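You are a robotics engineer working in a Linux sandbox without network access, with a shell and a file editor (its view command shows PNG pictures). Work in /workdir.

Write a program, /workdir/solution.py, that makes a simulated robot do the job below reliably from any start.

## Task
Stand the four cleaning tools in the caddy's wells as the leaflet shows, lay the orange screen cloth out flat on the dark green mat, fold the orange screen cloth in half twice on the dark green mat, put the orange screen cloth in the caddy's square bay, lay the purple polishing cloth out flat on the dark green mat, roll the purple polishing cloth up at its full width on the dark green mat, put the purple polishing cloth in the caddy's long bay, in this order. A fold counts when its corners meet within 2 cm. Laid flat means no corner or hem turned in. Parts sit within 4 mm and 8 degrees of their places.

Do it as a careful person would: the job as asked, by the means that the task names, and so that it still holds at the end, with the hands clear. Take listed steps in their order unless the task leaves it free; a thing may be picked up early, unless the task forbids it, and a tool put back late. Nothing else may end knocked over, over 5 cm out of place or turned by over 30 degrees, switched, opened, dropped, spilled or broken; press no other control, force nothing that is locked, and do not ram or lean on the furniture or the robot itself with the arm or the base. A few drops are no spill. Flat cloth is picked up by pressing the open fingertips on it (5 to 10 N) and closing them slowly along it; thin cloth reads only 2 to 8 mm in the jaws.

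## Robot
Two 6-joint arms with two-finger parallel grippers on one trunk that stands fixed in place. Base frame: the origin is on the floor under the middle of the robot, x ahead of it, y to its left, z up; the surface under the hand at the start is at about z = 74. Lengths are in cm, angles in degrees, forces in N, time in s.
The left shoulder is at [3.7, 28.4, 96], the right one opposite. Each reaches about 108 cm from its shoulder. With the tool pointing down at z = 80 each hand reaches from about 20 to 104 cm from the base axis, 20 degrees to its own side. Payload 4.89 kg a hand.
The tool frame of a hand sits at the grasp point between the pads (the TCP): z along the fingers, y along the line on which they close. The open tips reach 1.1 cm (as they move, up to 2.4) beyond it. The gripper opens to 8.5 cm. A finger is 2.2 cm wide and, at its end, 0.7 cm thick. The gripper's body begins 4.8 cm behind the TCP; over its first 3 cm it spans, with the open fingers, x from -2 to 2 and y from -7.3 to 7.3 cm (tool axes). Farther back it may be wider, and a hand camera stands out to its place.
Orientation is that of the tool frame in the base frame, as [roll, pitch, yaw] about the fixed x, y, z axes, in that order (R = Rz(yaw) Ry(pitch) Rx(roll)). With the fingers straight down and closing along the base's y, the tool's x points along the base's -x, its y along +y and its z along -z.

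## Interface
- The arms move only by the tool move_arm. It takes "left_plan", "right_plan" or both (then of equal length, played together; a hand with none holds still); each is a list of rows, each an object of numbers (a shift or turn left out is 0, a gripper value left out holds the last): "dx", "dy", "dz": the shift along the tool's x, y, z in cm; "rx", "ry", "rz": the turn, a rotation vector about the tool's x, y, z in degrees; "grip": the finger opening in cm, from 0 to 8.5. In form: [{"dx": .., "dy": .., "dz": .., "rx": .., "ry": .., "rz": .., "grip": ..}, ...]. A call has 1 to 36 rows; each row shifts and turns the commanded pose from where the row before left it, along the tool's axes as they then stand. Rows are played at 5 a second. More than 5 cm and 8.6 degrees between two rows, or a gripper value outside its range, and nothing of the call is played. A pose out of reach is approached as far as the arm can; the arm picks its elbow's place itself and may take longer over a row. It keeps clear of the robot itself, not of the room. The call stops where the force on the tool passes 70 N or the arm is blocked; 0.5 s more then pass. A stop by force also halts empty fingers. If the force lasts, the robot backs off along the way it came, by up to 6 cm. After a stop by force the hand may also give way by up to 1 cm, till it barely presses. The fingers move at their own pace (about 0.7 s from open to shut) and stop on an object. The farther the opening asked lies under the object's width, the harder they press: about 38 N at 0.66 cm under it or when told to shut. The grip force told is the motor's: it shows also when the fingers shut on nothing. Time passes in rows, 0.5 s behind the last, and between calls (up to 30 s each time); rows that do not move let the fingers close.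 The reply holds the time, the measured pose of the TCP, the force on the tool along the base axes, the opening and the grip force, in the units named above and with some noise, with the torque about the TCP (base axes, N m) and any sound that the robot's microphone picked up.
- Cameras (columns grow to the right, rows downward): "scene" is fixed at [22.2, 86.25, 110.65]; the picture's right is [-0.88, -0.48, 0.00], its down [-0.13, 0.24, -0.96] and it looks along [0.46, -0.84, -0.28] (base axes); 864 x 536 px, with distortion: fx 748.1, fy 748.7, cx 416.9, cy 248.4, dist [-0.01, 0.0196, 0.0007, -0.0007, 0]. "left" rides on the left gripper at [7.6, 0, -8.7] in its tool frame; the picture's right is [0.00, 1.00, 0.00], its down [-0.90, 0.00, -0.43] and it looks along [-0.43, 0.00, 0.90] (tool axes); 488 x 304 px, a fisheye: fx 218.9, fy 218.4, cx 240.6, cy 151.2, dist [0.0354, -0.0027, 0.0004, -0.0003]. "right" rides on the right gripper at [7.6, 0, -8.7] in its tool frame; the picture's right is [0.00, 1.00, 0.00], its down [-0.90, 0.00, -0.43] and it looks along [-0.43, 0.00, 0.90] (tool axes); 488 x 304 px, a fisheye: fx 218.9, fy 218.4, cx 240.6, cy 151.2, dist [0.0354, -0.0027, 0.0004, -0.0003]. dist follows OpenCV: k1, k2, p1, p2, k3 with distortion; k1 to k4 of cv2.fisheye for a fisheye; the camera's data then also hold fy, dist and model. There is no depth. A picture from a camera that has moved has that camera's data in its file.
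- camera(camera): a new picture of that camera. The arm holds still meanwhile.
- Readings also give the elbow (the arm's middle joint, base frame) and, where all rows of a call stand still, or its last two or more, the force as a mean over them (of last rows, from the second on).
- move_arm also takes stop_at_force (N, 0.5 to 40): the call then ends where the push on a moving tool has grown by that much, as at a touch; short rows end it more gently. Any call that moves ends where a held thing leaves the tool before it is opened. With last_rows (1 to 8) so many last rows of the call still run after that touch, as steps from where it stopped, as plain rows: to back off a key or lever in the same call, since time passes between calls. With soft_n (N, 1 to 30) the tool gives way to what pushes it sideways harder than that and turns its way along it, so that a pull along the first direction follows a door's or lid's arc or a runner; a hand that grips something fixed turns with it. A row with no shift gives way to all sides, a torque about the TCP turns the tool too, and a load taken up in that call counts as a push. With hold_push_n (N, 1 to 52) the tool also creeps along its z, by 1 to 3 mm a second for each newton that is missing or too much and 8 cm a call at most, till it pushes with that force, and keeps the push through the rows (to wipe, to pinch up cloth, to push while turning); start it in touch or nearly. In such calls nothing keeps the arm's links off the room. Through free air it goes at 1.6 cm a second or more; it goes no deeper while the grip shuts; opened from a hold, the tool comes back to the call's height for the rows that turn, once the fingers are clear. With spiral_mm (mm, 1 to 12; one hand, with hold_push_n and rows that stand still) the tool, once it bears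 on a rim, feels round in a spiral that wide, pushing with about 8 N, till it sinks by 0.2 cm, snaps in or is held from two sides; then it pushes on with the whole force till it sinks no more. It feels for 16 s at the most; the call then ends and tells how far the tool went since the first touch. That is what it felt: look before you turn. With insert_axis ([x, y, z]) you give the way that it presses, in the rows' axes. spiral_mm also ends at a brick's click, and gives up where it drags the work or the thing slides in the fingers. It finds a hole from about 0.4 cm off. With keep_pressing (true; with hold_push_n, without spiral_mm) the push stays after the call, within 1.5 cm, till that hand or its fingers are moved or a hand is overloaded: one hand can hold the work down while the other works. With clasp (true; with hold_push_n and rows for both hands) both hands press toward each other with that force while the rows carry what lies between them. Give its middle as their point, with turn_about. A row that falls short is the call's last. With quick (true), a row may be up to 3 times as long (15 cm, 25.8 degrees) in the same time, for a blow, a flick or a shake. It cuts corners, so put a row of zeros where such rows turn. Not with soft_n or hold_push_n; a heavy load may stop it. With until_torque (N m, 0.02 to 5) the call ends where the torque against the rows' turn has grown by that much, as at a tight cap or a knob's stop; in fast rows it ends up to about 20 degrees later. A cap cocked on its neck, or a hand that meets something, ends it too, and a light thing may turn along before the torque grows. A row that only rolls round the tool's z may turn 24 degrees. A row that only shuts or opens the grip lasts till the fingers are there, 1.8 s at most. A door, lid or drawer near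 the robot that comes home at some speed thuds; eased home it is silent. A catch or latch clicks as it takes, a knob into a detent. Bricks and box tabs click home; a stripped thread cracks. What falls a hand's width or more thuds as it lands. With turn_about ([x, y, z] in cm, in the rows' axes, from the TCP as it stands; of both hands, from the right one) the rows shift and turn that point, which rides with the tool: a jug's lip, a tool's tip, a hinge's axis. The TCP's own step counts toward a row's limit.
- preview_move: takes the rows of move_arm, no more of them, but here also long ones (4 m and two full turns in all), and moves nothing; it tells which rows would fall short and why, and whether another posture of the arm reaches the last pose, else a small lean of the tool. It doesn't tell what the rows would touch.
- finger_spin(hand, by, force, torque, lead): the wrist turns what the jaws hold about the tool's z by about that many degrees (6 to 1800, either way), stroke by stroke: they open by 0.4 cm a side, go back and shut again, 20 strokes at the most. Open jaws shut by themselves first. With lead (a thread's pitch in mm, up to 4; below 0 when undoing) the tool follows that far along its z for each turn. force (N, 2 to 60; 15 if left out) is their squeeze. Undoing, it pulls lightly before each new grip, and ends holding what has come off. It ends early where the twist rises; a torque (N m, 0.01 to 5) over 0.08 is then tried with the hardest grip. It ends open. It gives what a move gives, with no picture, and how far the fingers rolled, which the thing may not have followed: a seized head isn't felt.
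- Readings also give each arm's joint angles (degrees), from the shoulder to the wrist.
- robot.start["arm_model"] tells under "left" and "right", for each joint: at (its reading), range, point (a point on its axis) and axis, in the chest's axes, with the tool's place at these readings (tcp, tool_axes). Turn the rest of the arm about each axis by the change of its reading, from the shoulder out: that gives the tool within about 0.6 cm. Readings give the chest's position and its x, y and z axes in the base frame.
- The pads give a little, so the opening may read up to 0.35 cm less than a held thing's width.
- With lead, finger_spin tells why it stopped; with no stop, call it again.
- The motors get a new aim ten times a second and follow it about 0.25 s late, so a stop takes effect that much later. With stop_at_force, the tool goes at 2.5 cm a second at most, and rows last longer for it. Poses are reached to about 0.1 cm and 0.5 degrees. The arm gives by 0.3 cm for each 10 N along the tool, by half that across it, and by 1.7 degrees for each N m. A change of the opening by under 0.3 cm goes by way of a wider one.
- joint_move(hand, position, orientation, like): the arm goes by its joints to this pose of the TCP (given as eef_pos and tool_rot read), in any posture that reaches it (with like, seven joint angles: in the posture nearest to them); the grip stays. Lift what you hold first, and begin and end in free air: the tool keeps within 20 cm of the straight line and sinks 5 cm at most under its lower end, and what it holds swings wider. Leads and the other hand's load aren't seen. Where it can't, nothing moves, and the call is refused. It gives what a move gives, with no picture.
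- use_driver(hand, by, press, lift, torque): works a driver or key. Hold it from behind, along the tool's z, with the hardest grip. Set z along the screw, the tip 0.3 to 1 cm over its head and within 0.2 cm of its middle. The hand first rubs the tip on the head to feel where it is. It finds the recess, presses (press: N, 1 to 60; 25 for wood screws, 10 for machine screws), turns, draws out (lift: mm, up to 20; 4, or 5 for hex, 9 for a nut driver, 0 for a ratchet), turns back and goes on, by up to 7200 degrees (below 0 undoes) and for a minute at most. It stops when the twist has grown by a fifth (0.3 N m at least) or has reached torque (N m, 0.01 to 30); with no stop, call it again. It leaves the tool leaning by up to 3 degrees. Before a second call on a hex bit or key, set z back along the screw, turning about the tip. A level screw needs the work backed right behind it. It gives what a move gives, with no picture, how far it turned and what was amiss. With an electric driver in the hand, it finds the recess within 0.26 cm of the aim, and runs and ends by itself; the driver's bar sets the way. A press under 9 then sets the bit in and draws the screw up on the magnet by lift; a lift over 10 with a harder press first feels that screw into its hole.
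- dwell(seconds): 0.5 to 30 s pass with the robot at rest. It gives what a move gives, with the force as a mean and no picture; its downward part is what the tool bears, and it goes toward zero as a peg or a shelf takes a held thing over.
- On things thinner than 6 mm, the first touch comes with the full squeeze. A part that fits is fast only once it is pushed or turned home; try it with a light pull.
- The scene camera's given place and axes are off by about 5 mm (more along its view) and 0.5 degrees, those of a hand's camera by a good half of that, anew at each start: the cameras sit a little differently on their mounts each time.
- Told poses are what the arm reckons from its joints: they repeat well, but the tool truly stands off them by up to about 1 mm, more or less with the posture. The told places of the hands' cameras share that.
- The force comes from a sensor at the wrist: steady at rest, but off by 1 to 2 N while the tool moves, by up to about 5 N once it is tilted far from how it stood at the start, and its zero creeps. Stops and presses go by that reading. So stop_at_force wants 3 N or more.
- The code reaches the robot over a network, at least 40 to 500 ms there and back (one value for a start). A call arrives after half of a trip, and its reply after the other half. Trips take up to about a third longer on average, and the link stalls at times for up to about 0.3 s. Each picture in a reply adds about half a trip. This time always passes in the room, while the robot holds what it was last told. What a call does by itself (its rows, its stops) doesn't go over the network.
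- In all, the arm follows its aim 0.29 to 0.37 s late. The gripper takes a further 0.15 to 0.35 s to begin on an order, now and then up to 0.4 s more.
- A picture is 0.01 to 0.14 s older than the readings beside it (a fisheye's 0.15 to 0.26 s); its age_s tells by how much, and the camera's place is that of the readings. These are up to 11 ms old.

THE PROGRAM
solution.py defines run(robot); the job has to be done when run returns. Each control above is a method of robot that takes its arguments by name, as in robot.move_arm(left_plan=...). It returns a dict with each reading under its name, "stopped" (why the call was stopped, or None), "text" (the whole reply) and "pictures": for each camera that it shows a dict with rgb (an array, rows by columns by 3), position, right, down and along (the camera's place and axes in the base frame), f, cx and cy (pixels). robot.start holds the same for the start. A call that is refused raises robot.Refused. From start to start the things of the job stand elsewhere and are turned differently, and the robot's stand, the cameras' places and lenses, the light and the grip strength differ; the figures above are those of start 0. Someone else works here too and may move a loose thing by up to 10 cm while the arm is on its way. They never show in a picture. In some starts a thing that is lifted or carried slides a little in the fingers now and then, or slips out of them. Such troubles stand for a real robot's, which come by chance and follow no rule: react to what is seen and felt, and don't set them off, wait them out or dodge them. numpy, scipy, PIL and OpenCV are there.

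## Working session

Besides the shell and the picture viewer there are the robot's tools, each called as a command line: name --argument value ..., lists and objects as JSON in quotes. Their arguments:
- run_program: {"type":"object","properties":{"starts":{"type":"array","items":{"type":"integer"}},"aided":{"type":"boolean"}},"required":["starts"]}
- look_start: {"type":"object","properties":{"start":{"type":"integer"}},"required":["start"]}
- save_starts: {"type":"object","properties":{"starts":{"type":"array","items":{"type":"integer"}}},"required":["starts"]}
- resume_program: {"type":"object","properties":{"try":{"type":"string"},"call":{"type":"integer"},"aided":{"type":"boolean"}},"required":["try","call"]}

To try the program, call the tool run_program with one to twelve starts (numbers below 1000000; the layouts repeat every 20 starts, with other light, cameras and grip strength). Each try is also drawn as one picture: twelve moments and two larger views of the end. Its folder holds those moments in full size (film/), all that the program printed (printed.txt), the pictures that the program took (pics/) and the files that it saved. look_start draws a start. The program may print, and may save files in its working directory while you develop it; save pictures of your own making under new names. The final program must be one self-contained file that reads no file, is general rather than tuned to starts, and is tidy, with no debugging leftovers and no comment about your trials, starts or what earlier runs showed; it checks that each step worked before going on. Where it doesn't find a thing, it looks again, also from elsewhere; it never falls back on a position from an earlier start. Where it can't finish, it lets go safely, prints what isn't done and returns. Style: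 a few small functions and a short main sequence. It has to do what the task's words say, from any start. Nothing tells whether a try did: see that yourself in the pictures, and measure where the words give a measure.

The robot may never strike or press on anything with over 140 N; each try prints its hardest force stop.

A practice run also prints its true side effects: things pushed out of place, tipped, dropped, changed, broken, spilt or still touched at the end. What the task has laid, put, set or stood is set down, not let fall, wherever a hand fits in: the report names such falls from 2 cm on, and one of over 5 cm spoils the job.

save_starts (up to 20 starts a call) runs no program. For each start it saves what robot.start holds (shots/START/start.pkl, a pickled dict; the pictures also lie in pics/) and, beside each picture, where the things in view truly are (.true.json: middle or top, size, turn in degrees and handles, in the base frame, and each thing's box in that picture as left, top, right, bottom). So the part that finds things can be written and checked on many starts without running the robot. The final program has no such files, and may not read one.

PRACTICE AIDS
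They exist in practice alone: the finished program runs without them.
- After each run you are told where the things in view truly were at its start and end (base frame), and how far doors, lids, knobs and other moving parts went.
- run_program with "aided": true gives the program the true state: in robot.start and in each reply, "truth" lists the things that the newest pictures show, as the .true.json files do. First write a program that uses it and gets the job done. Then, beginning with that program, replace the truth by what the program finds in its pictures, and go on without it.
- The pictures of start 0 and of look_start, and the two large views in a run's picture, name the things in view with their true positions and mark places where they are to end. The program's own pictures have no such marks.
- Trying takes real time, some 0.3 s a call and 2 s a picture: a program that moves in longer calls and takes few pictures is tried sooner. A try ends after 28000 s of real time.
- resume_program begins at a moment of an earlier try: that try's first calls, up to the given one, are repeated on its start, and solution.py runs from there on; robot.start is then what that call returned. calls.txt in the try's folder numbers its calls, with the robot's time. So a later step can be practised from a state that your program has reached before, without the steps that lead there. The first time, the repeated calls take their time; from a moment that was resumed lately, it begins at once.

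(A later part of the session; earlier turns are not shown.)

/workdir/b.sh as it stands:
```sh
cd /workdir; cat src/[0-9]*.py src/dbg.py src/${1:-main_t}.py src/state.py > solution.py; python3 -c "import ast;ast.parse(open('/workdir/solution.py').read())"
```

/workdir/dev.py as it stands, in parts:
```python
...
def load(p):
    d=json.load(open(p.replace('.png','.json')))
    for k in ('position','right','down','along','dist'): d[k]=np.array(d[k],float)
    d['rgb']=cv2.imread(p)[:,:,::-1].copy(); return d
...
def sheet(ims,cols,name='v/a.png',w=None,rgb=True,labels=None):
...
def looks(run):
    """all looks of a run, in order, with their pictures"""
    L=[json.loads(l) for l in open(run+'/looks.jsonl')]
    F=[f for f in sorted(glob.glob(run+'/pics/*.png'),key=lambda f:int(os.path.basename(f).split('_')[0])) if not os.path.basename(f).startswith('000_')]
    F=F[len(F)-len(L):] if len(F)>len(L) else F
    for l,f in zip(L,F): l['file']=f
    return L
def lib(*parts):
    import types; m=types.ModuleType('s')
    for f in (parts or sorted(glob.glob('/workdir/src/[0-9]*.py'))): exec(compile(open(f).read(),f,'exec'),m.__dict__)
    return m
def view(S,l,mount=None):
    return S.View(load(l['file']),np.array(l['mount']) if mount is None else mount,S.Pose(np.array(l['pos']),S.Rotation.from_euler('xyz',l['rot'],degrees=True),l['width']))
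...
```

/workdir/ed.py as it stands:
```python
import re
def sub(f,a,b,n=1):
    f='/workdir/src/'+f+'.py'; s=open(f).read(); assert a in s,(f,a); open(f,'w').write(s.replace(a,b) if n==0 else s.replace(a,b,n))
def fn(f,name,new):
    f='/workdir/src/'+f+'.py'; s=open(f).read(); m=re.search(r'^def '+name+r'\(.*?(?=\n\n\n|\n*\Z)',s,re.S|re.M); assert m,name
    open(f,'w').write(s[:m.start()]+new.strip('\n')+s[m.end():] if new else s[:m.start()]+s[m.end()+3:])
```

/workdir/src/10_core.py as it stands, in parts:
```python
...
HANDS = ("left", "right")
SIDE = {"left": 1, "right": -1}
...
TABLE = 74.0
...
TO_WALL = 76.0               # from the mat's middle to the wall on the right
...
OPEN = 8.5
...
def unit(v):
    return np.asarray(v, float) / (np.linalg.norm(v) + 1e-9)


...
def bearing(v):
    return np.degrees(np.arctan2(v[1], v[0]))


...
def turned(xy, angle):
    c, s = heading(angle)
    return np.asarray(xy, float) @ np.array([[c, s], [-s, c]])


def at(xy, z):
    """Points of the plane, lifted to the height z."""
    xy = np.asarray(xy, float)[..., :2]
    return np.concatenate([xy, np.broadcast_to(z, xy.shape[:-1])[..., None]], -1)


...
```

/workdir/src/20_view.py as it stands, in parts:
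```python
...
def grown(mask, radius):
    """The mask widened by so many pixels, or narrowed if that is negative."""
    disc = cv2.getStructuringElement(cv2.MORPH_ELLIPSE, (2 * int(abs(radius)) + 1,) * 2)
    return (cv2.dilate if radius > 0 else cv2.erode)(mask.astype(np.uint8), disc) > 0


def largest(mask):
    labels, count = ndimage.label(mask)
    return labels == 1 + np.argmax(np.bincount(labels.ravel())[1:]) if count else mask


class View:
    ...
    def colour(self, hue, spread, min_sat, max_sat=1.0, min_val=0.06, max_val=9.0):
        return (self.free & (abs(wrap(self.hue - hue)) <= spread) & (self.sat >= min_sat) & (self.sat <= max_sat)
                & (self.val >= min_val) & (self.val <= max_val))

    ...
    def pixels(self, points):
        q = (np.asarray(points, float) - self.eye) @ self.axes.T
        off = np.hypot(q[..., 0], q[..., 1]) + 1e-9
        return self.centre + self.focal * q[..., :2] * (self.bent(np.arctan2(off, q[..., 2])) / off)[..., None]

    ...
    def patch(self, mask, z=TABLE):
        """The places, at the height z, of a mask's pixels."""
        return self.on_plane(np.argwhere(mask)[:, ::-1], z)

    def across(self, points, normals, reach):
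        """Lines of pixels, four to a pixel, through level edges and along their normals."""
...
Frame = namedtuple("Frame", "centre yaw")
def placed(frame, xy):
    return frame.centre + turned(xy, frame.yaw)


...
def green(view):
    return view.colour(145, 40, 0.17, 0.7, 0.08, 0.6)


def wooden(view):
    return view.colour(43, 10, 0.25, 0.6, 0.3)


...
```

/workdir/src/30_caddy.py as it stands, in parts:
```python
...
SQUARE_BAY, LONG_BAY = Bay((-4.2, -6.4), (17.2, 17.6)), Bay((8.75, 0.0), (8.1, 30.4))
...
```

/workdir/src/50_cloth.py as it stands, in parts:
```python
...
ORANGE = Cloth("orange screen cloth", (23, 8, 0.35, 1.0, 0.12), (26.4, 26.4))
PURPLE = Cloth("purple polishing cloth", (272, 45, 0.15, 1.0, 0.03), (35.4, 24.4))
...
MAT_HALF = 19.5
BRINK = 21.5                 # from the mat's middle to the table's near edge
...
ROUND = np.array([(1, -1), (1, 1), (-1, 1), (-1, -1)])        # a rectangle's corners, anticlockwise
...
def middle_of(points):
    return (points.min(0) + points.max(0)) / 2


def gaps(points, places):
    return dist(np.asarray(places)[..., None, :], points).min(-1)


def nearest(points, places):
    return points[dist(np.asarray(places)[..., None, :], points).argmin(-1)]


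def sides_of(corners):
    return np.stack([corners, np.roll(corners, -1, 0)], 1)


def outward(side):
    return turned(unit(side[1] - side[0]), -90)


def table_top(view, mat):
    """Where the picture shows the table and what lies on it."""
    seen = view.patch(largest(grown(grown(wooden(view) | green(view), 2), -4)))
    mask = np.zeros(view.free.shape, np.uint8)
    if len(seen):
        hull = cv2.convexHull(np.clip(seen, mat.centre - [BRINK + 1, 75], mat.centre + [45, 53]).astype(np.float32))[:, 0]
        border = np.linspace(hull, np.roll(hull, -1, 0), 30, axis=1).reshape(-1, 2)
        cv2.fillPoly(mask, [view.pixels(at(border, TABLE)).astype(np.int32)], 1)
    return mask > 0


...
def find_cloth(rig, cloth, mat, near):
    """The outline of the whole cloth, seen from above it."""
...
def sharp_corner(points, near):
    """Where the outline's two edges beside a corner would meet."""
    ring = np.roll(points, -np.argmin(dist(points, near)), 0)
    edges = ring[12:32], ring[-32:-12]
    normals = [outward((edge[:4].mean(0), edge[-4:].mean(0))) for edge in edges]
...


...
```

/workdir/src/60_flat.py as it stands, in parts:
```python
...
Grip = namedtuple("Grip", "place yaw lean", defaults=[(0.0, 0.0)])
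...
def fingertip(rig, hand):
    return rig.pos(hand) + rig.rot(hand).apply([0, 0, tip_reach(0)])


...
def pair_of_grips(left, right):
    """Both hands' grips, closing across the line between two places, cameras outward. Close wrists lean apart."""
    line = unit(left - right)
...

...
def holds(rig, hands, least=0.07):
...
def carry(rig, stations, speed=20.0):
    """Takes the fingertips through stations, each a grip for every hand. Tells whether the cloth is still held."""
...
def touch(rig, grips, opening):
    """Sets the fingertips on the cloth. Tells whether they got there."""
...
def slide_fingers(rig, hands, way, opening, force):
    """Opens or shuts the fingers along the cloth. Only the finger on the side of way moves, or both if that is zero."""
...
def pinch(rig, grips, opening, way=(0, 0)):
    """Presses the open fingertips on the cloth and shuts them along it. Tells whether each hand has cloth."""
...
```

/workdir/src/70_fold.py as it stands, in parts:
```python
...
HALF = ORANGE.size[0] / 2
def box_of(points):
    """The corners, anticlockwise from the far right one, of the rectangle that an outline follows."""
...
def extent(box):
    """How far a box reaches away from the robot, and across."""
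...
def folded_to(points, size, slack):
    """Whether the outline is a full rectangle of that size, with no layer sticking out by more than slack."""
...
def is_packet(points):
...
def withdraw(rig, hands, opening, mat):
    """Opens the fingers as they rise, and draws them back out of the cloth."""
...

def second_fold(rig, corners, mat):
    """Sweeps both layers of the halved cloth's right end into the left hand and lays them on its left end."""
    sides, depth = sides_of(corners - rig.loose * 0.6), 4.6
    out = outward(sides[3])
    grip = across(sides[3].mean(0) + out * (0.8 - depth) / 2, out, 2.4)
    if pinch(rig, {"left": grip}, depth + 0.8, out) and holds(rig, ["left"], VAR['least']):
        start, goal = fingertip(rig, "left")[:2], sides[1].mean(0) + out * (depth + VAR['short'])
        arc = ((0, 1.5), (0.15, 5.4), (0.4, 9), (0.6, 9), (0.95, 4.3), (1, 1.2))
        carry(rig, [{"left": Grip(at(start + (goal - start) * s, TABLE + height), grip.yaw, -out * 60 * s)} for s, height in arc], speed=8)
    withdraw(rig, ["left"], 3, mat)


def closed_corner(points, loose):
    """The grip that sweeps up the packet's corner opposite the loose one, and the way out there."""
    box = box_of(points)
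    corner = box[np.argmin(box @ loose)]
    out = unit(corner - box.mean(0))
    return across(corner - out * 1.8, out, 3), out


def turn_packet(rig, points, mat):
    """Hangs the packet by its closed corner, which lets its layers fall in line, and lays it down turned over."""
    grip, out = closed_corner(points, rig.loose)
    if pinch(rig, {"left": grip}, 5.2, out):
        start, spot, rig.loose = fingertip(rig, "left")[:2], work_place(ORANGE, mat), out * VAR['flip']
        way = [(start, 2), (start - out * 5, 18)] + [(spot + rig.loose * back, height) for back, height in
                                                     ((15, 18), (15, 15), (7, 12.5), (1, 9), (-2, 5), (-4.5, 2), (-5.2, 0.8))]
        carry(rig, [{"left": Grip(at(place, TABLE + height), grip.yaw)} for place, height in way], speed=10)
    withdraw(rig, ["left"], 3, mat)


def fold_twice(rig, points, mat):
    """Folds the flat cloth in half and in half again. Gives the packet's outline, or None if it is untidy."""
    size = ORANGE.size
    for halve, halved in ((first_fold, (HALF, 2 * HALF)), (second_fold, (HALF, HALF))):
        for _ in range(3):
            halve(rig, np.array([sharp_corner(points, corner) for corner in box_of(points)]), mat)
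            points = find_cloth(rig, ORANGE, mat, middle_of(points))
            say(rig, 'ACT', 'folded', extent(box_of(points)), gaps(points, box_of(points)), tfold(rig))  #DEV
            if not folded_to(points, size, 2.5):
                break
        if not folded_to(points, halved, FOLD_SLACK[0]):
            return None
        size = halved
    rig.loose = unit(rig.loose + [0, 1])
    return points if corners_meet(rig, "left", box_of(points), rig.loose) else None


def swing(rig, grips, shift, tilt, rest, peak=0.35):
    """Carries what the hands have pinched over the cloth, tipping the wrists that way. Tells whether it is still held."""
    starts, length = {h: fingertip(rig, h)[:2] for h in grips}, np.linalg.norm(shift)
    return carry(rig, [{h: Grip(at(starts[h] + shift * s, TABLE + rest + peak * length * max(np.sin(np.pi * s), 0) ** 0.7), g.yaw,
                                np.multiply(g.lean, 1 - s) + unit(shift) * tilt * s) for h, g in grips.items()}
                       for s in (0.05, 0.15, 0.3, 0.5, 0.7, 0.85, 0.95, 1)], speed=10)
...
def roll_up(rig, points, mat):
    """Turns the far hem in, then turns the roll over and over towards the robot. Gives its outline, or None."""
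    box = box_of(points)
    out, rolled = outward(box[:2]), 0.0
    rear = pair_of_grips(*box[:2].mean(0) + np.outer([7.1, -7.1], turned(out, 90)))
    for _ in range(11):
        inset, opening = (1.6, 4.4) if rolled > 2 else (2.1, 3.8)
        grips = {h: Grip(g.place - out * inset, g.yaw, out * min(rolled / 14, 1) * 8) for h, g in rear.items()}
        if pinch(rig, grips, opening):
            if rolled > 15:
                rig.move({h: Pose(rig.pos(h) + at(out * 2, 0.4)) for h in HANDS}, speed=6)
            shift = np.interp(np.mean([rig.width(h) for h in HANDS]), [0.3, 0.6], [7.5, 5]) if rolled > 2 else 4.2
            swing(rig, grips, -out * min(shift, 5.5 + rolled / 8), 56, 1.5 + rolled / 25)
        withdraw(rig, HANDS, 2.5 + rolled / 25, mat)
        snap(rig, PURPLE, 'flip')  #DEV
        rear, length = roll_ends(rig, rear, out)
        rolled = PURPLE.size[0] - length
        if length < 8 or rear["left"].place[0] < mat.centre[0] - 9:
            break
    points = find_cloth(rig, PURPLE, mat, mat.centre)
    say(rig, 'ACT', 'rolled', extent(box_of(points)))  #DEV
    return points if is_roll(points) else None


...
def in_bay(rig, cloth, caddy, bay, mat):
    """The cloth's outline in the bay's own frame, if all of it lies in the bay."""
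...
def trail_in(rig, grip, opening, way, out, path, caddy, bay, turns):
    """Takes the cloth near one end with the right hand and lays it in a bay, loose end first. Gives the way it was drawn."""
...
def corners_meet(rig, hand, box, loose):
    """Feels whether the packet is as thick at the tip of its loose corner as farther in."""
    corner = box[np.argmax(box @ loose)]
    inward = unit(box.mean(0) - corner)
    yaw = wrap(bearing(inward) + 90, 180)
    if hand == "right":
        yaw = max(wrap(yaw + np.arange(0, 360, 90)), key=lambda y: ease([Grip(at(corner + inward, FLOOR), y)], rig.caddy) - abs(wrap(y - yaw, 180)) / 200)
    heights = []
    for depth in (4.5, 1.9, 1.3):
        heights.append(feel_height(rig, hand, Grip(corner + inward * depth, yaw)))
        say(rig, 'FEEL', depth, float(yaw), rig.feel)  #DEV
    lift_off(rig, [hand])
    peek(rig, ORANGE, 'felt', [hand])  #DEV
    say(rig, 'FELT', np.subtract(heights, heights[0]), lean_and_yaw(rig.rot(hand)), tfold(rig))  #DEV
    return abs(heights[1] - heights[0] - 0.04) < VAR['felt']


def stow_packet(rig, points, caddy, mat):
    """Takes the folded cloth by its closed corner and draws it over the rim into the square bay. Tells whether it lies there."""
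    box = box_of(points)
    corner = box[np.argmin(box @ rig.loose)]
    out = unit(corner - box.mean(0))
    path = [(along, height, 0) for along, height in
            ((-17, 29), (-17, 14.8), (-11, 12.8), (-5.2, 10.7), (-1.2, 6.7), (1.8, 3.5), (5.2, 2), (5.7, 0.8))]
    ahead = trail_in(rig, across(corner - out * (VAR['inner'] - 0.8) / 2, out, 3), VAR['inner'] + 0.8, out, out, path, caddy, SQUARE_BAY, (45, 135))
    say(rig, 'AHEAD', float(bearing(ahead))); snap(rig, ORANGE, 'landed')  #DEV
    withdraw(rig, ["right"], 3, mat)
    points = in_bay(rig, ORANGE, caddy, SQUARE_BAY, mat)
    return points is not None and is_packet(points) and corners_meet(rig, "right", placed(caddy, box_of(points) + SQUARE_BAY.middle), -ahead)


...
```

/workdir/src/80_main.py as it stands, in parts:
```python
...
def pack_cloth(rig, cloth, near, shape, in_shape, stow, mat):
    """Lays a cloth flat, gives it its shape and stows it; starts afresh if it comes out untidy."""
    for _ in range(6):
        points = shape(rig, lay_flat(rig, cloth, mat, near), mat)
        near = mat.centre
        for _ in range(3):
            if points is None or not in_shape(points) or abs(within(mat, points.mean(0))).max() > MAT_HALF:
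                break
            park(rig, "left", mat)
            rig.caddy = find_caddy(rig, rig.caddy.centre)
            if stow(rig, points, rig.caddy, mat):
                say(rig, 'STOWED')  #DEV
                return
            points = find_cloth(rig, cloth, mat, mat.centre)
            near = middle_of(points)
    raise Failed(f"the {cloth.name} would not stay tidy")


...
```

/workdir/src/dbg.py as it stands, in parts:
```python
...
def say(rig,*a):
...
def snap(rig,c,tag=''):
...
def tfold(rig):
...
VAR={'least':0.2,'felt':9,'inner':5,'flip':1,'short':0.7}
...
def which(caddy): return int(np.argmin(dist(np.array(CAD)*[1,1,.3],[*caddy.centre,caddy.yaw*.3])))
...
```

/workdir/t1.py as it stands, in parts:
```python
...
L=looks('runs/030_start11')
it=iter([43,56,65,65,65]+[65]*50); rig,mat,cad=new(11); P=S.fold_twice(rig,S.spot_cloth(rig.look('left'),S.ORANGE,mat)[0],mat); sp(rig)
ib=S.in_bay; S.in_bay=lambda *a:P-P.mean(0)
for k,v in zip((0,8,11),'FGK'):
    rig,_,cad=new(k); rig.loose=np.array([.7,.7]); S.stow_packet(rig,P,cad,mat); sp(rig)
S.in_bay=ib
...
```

View /workdir/v/a.png

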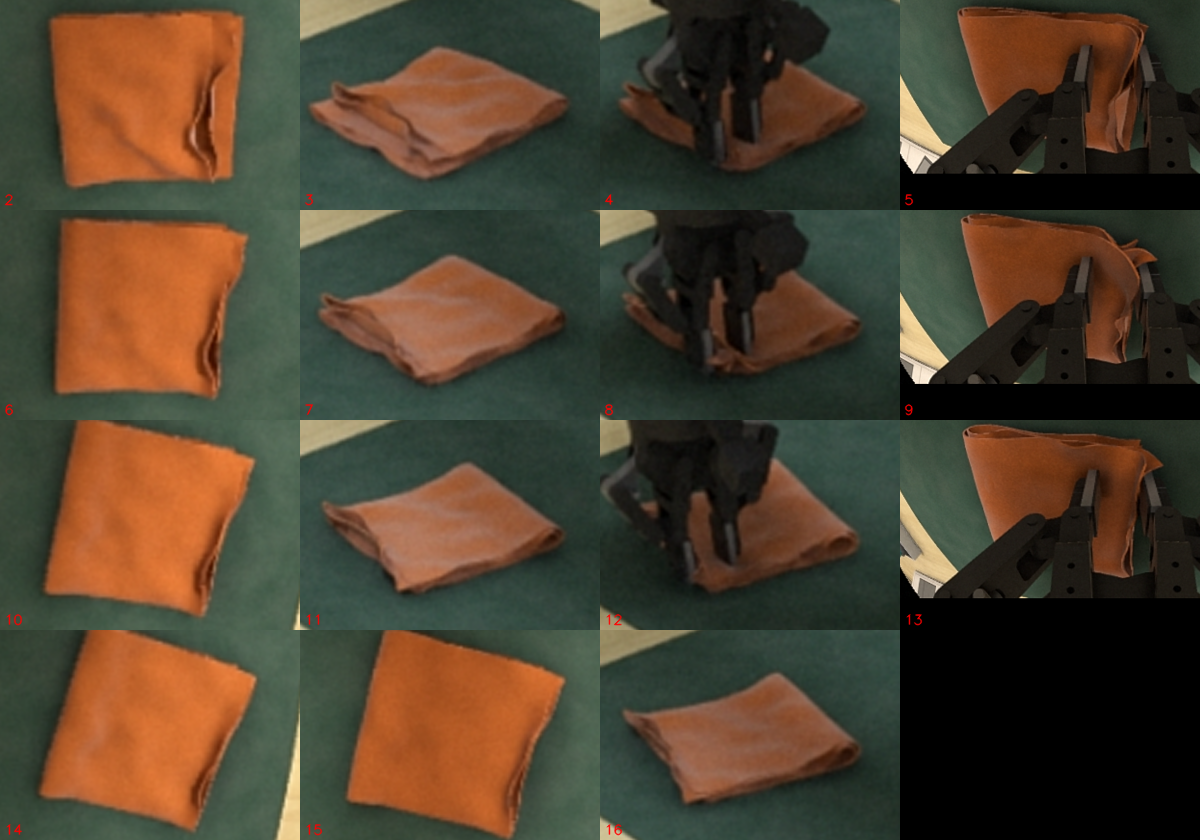

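```bash
cd /workdir; cat > pb.py <<'E'
from dev import *
S=lib(); ims=[]
for r in ('30','37','23','33'):
  run=f'runs/048_start{r}'; m,mat,cad=pickle.load(open(run+'/state.pkl','rb')); mat=S.Frame(*mat)
  l=[l for l in looks(run) if 'in_bay' in l['by']][-1]; v=view(S,l); p=load(l['file'])
  T=S.table_top(v,mat); c=v.colour(*S.PURPLE.colour); im=p['rgb'].copy(); ims.append(p['rgb']); im[~T]//=3; im[c]=(255,0,255); ims.append(im)
  print(r,l['n'],c.sum(),(c&T).sum())
sheet(ims,2)
E
python3 pb.py; sed -n '/^def wooden/,/^def find_mat/p;/^def green/,+4p;/^def largest/,+8p' src/20_view.py | head -50
```

```text
30 87 5265 1876
37 89 5615 5615
23 101 5463 5463
33 110 4896 4896
def largest(mask):
    labels, count = ndimage.label(mask)
    return labels == 1 + np.argmax(np.bincount(labels.ravel())[1:]) if count else mask


class View:
    """A picture of a hand's camera; mount is the camera's shift and turn from its told place."""

    def __init__(self, picture, mount, hand_pose):
def green(view):
    return view.colour(145, 40, 0.17, 0.7, 0.08, 0.6)


def wooden(view):
def wooden(view):
    return view.colour(43, 10, 0.25, 0.6, 0.3)


def outline(size, step):
    """Points round a rectangle, with their outward normals."""
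    points, normals = [], []
    for normal in np.array([(1, 0), (0, 1), (-1, 0), (0, -1)]):
        half = abs(normal[::-1] @ size) / 2 - 0.6
        for s in np.arange(-half, half, step):
            points.append(normal * size / 2 + normal[::-1] * s)
            normals.append(normal)
    return np.array(points), np.array(normals, float)


def spot_mat(view):
    """The mat's rough frame and size, or None if this view doesn't show all of it."""
    points = view.patch(largest(grown(grown(green(view), -2), 2)))
    if len(points) < 3000:
        return None
    centre, size, yaw = cv2.minAreaRect(points.astype(np.float32))
    size = np.array(size if abs(wrap(yaw, 180)) < 45 else size[::-1])
    return (Frame(np.array(centre), wrap(yaw, 90)), size) if 35 < size.min() and size.max() < 42 else None


def mat_edge(view, mat, size):
    """Pixels on the border between mat and table."""
    points, normals = outline(size, 0.5)
    lines = view.across(at(placed(mat, points), TABLE), turned(normals, mat.yaw), 12)
    red = sample(view.rgb[..., 0], lines)
    dark, light = red[:, :12].mean(1, keepdims=True), red[:, -12:].mean(1, keepdims=True)
    share = np.clip(((light - red) / (light - dark + 1e-3) - 0.3) / 0.4, 0, 1).mean(1, keepdims=True)
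    is_mat, is_wood = sample(green(view), lines), sample(wooden(view), lines)
    clean = (is_mat[:, :12].mean(1) > 0.8) & (is_wood[:, -12:].mean(1) > 0.8) & ((is_mat + is_wood).mean(1) > 0.8)
    return (lines[:, 0] + share * (lines[:, -1] - lines[:, 0]))[clean]
```

View /workdir/v/a.png

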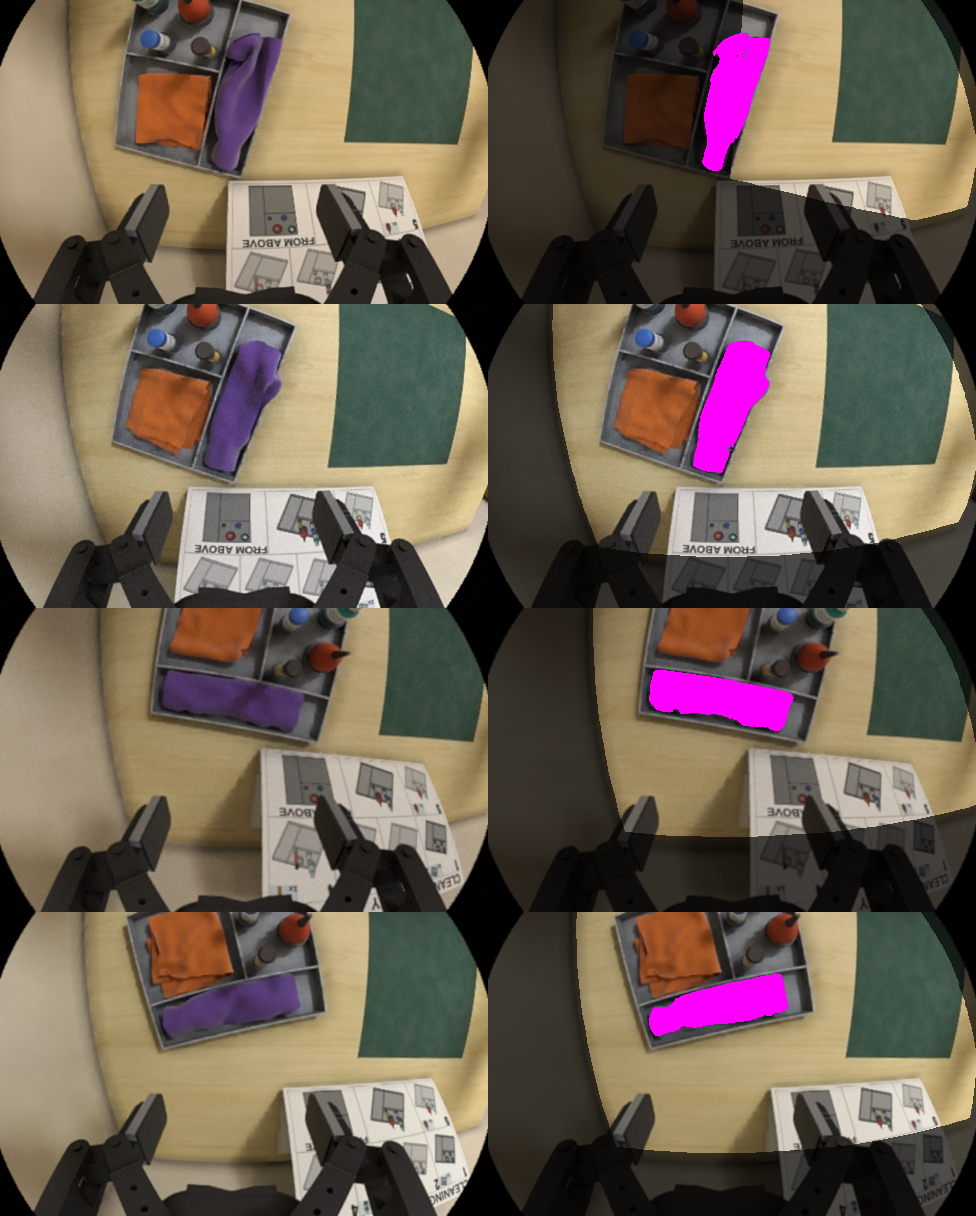

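```bash
cd /workdir && python3 - <<'E'
from ed import *
fn('70_fold','closed_corner','')
fn('70_fold','turn_packet','')
fn('70_fold','second_fold','''def second_fold(rig, corners, mat):
    """Sweeps both layers of the halved cloth's right end into the left hand and lays them just short of its left end."""
    sides, depth = sides_of(corners - rig.loose * 0.6), 4.6
    out = outward(sides[3])
    grip = across(sides[3].mean(0) + out * (0.8 - depth) / 2, out, 2.4)
    if pinch(rig, {"left": grip}, depth + 0.8, out) and holds(rig, ["left"], VAR['least']):
        start, goal = fingertip(rig, "left")[:2], sides[1].mean(0) + out * (depth + 0.7) + rig.loose * 0.3
        arc = ((0, 0, 1.5), (0.15, 0, 5.4), (0.4, 0, 9), (0.65, 0.7 * VAR['hook'], 9), (0.95 + 0.13 * VAR['hook'], 1.4 * VAR['hook'], 4.3), (1, 0, 1.2))
        carry(rig, [{"left": Grip(at(start + (goal - start) * s + rig.loose * aside, TABLE + height), grip.yaw, -out * 60 * min(s, 1))}
                    for s, aside, height in arc], speed=8)
    withdraw(rig, ["left"], 3, mat)


def draw_up(rig, points, way, inset, mat):
    """Stands one finger at an edge, by the loose corner; the other one slides up the layers that fall short of it."""
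    box = box_of(points)
    corner, side = box[np.argmax(box @ rig.loose)], max(sides_of(box), key=lambda s: outward(s) @ way)
    edge, out = nearest(points, corner + unit(side.mean(0) - corner) * 3.2), outward(side)
    if touch(rig, {"left": across(edge - out * (inset + 2.75), out, 3.5)}, 5.5):
        slide_fingers(rig, ["left"], -out, 2.5, 7)
    withdraw(rig, ["left"], 3.5, mat)
''')
fn('70_fold','fold_twice','''def fold_twice(rig, points, mat):
    """Folds the flat cloth in half and in half again. Gives the packet's outline, or None if its corners don't meet."""
    size = ORANGE.size
    for halve, halved in ((first_fold, (HALF, 2 * HALF)), (second_fold, (HALF, HALF))):
        for _ in range(3):
            halve(rig, np.array([sharp_corner(points, corner) for corner in box_of(points)]), mat)
            points = find_cloth(rig, ORANGE, mat, middle_of(points))
            say(rig, 'ACT', 'folded', extent(box_of(points)), gaps(points, box_of(points)), tfold(rig))  #DEV
            if not folded_to(points, size, 2.5):
                break
        if not folded_to(points, halved, 2.2 if halve is first_fold else 3.5):
            return None
        size = halved
    ways = [(0, 1), rig.loose]
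    rig.loose = unit(rig.loose + [0, 1])
    for way, inset in zip(ways * 2, (0.5, 0.3, 0, 0)):
        draw_up(rig, points, way, inset, mat)
        points = find_cloth(rig, ORANGE, mat, middle_of(points))
        say(rig, 'ACT', 'drawn', extent(box_of(points)), gaps(points, box_of(points)), tfold(rig))  #DEV
        if is_packet(points) and corners_meet(rig, "left", box_of(points), rig.loose):
            return points
''')
sub('70_fold','for depth in (4.5, 1.9, 1.3):','for depth in (4.5, 1.5, 2.4, 0.9, -2)[:5 if hand == "left" else 4]:')
sub('70_fold',"return abs(heights[1] - heights[0] - 0.04) < VAR['felt']","return abs(heights[1] - heights[0]) < VAR['felt']")
fn('70_fold','stow_packet','''def stow_packet(rig, points, caddy, mat):
    """Takes the folded cloth by its four corners and draws it over the rim into the square bay. Tells whether it lies there."""
    box = box_of(points)
    out = unit(box[np.argmax(box @ rig.loose)] - box.mean(0))
    corner = box.mean(0) + out * ((points - box.mean(0)) @ out).max()
    path = [(along, height, 0) for along, height in
            ((-17, 29), (-17, 15.5), (-10, 13.5), (-4, 11), (1, 7), (4.7, 3.5), (7, 1.5), (6.6, 0.8), (8.8 - VAR['inner'], 0.7))]
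    ahead = trail_in(rig, across(corner - out * (VAR['inner'] - 0.8) / 2, out, 2.4), VAR['inner'] + 0.8, out, out, path, caddy, SQUARE_BAY, (45, 135))
    say(rig, 'AHEAD', float(bearing(ahead))); snap(rig, ORANGE, 'landed')  #DEV
    withdraw(rig, ["right"], 3, mat)
    points = in_bay(rig, ORANGE, caddy, SQUARE_BAY, mat)
    return points is not None and is_packet(points) and corners_meet(rig, "right", placed(caddy, box_of(points) + SQUARE_BAY.middle), ahead)
''')
sub('70_fold','''            break
    points = find_cloth(rig, PURPLE, mat, mat.centre)
''','''            break
    if length < 8:
        pinch(rig, pair_of_grips(*(g.place - out * length / 2 + turned(out, 90) * SIDE[h] * 2 for h, g in rear.items())), OPEN)
        withdraw(rig, HANDS, 5, mat)        # squeezed at its ends, the roll stays shut
    points = find_cloth(rig, PURPLE, mat, mat.centre)
''')
fn('50_cloth','table_top','''def table_top(view, mat):
    """Where the picture shows the table and what lies on it. The caddy may hide the table's right end."""
    seen = np.vstack([view.patch(largest(grown(grown(wooden(view) | green(view), 2), -4))),
                      mat.centre + [[-15, 6 - TO_WALL], [20, 6 - TO_WALL]], placed(mat, ROUND * MAT_HALF)])
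    hull = cv2.convexHull(np.clip(seen, mat.centre - [BRINK + 1, TO_WALL - 1], mat.centre + [45, 53]).astype(np.float32))[:, 0]
    border = np.linspace(hull, np.roll(hull, -1, 0), 30, axis=1).reshape(-1, 2)
    return cv2.fillPoly(np.zeros(view.free.shape, np.uint8), [view.pixels(at(border, TABLE)).astype(np.int32)], 1) > 0
''')
sub('80_main','''    for _ in range(6):
''','''    rig.loose = np.zeros(2)
    for _ in range(8):
''')
E
sed -i "s/^VAR=.*/VAR={'least':0.26,'felt':0.1,'inner':4.5,'hook':0}/" src/dbg.py
cat > src/main_f.py <<'E'
PATIENCE=1500
def after_tools(rig,mat):
    k=which(rig.caddy); say(rig,'TOOLS',k); rig.k=k
    pickle.dump((rig.mount,tuple(mat),tuple(rig.caddy)),open('state.pkl','wb'))
    VAR.update(hook=k%2,inner=(4.5,3.6)[k//2%2]); say(rig,'VAR',VAR)
_lf=lay_flat
def lay_flat(rig,*a):
    P=_lf(rig,*a); say(rig,'FLAT'); return P
main=job
E
sed -n '/def pixels/,/def across/p' src/20_view.py; sh b.sh main_f; python3 t1.py 2>&1 | tail -8; python3 pb.py; cat t1.py | head -40
```

```text
    def pixels(self, points):
        q = (np.asarray(points, float) - self.eye) @ self.axes.T
        off = np.hypot(q[..., 0], q[..., 1]) + 1e-9
        return self.centre + self.focal * q[..., :2] * (self.bent(np.arctan2(off, q[..., 2])) / off)[..., None]

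    def rays(self, pixels):
        q = (np.asarray(pixels, float) - self.centre) / self.focal
        off = np.linalg.norm(q, axis=-1) + 1e-9
        angles = np.linspace(0, 1.6, 400)
        angle = np.interp(off, self.bent(angles), angles)
        return at(q * (np.sin(angle) / off)[..., None], np.cos(angle)) @ self.axes

    def on_plane(self, pixels, z=TABLE):
        rays = self.rays(pixels)
        return self.eye[:2] + rays[..., :2] * ((z - self.eye[2]) / np.minimum(rays[..., 2], -0.05))[..., None]

    def patch(self, mask, z=TABLE):
        """The places, at the height z, of a mask's pixels."""
        return self.on_plane(np.argwhere(mask)[:, ::-1], z)

    def across(self, points, normals, reach):
folded [13.53, 27.04] | folded [13.85, 13.97] | drawn [13.85, 13.97] | [0.0, 0.0, 0.0, 0.0, 0.0] [0.0, 0.0, 0.0, 45.0] | reach 3.2 t 89
[0.0, 0.0, 0.0, 0.0] [-0.0, -0.0, 0.0, 92.76] | reach 0.6 t 58
[0.0, 0.0, 0.0, 0.0] [0.0, -0.0, 0.0, -127.27] | reach 0.6 t 55
[0.0, 0.0, 0.0, 0.0] [0.0, -0.0, 0.0, -81.25] | reach 0.6 t 56
bay [85.33, 45.35] | reach 0.3 t 114
reach 0.3 t 123
reach 0.3 t 130
rolled [35.79, 24.67] | reach 6.1 t 192
30 87 5265 5265
37 89 5615 5615
23 101 5463 5463
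33 110 4896 4896
from dev import *
from fake import Fake
import itertools
S=lib('solution.py'); S.log=lambda *a:print(*a[2:4],end=' | ') if a[1] in('ACT','tail','FELT') or 'SHORT' in a[0] else 0
S.snap=S.peek=lambda *a:0; S.FOLD_SLACK[0]=99
def new(k):
    rig,mat,cad=S.resume(Fake(),k); rig.caddy=cad; return rig,mat,cad
def sp(rig): print('reach',round(min(S.spare_reach(h,p,r) for h,p,r,g in rig.robot.trace),1),'t',round(rig.robot.t))
L=looks('runs/013_start8'); rig,mat,cad=new(8); it=iter([35,37,37,39,39,39,39,41,42,43,46,47,48,48,48]+[48]*50)
S.Rig.look=lambda self,h: None if h=='scene' else view(S,L[next(it)])
P=S.lay_flat(rig,S.ORANGE,mat,mat.centre+[-7,30]); sp(rig)
L=looks('runs/030_start10'); it=iter([40]*9); rig,mat,cad=new(8); Q=S.spot_cloth(rig.look('left'),S.ORANGE,S.Frame(np.array([55,0]),0))[0]
S.lay_by_hem(rig,*S.hem_to_hold(Q,S.ORANGE,rig.loose,0,mat),True,S.ORANGE,mat)
for k in range(4): S.repair(rig,Q,S.spread_corners(Q,S.ORANGE.size),k,S.ORANGE,mat)
sp(rig)
L=looks('runs/030_start11')
it=iter([43,56,65,65,65]+[65]*50); rig,mat,cad=new(11); P=S.fold_twice(rig,S.spot_cloth(rig.look('left'),S.ORANGE,mat)[0],mat); sp(rig)
ib=S.in_bay; S.in_bay=lambda *a:P-P.mean(0)
for k,v in zip((0,8,11),'FGK'):
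    rig,_,cad=new(k); rig.loose=np.array([.7,.7]); S.stow_packet(rig,P,cad,mat); sp(rig)
S.in_bay=ib
S.stow_roll(rig,P,cad,mat); S.fetch(rig,P-P.mean(0)+S.placed(cad,S.SQUARE_BAY.middle),mat); S.clear_hands(rig,mat); sp(rig)
for d in (0,170): S.raise_fallen(rig,S.TOOLS[2],S.lying(S.TOOLS[2],cad.centre,d),mat,cad,S.standing_tools(cad)[:3]); sp(rig)
L=looks('runs/013_start0'); it=iter([52]*60); rig,mat,cad=new(0)
S.roll_up(rig,S.find_cloth(rig,S.PURPLE,mat,mat.centre),mat); sp(rig)
```

```bash
cd /workdir && wc -l solution.py src/*.py && python3 t1.py 2>&1 | tail -3; cat src/main_f.py
```

```text
  1749 solution.py
   166 src/10_core.py
   179 src/20_view.py
   216 src/30_caddy.py
   308 src/40_tools.py
   148 src/50_cloth.py
   350 src/60_flat.py
   248 src/70_fold.py
    47 src/80_main.py
    33 src/base0.py
    71 src/dbg.py
     9 src/main_f.py
    21 src/main_p.py
    14 src/main_q.py
    67 src/main_r.py
     8 src/main_t.py
     7 src/state.py
  3641 total
reach 0.3 t 123
reach 0.3 t 130
rolled [35.79, 24.67] | reach 6.1 t 192
PATIENCE=1500
def after_tools(rig,mat):
    k=which(rig.caddy); say(rig,'TOOLS',k); rig.k=k
    pickle.dump((rig.mount,tuple(mat),tuple(rig.caddy)),open('state.pkl','wb'))
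    VAR.update(hook=k%2,inner=(4.5,3.6)[k//2%2]); say(rig,'VAR',VAR)
_lf=lay_flat
def lay_flat(rig,*a):
    P=_lf(rig,*a); say(rig,'FLAT'); return P
main=job
```

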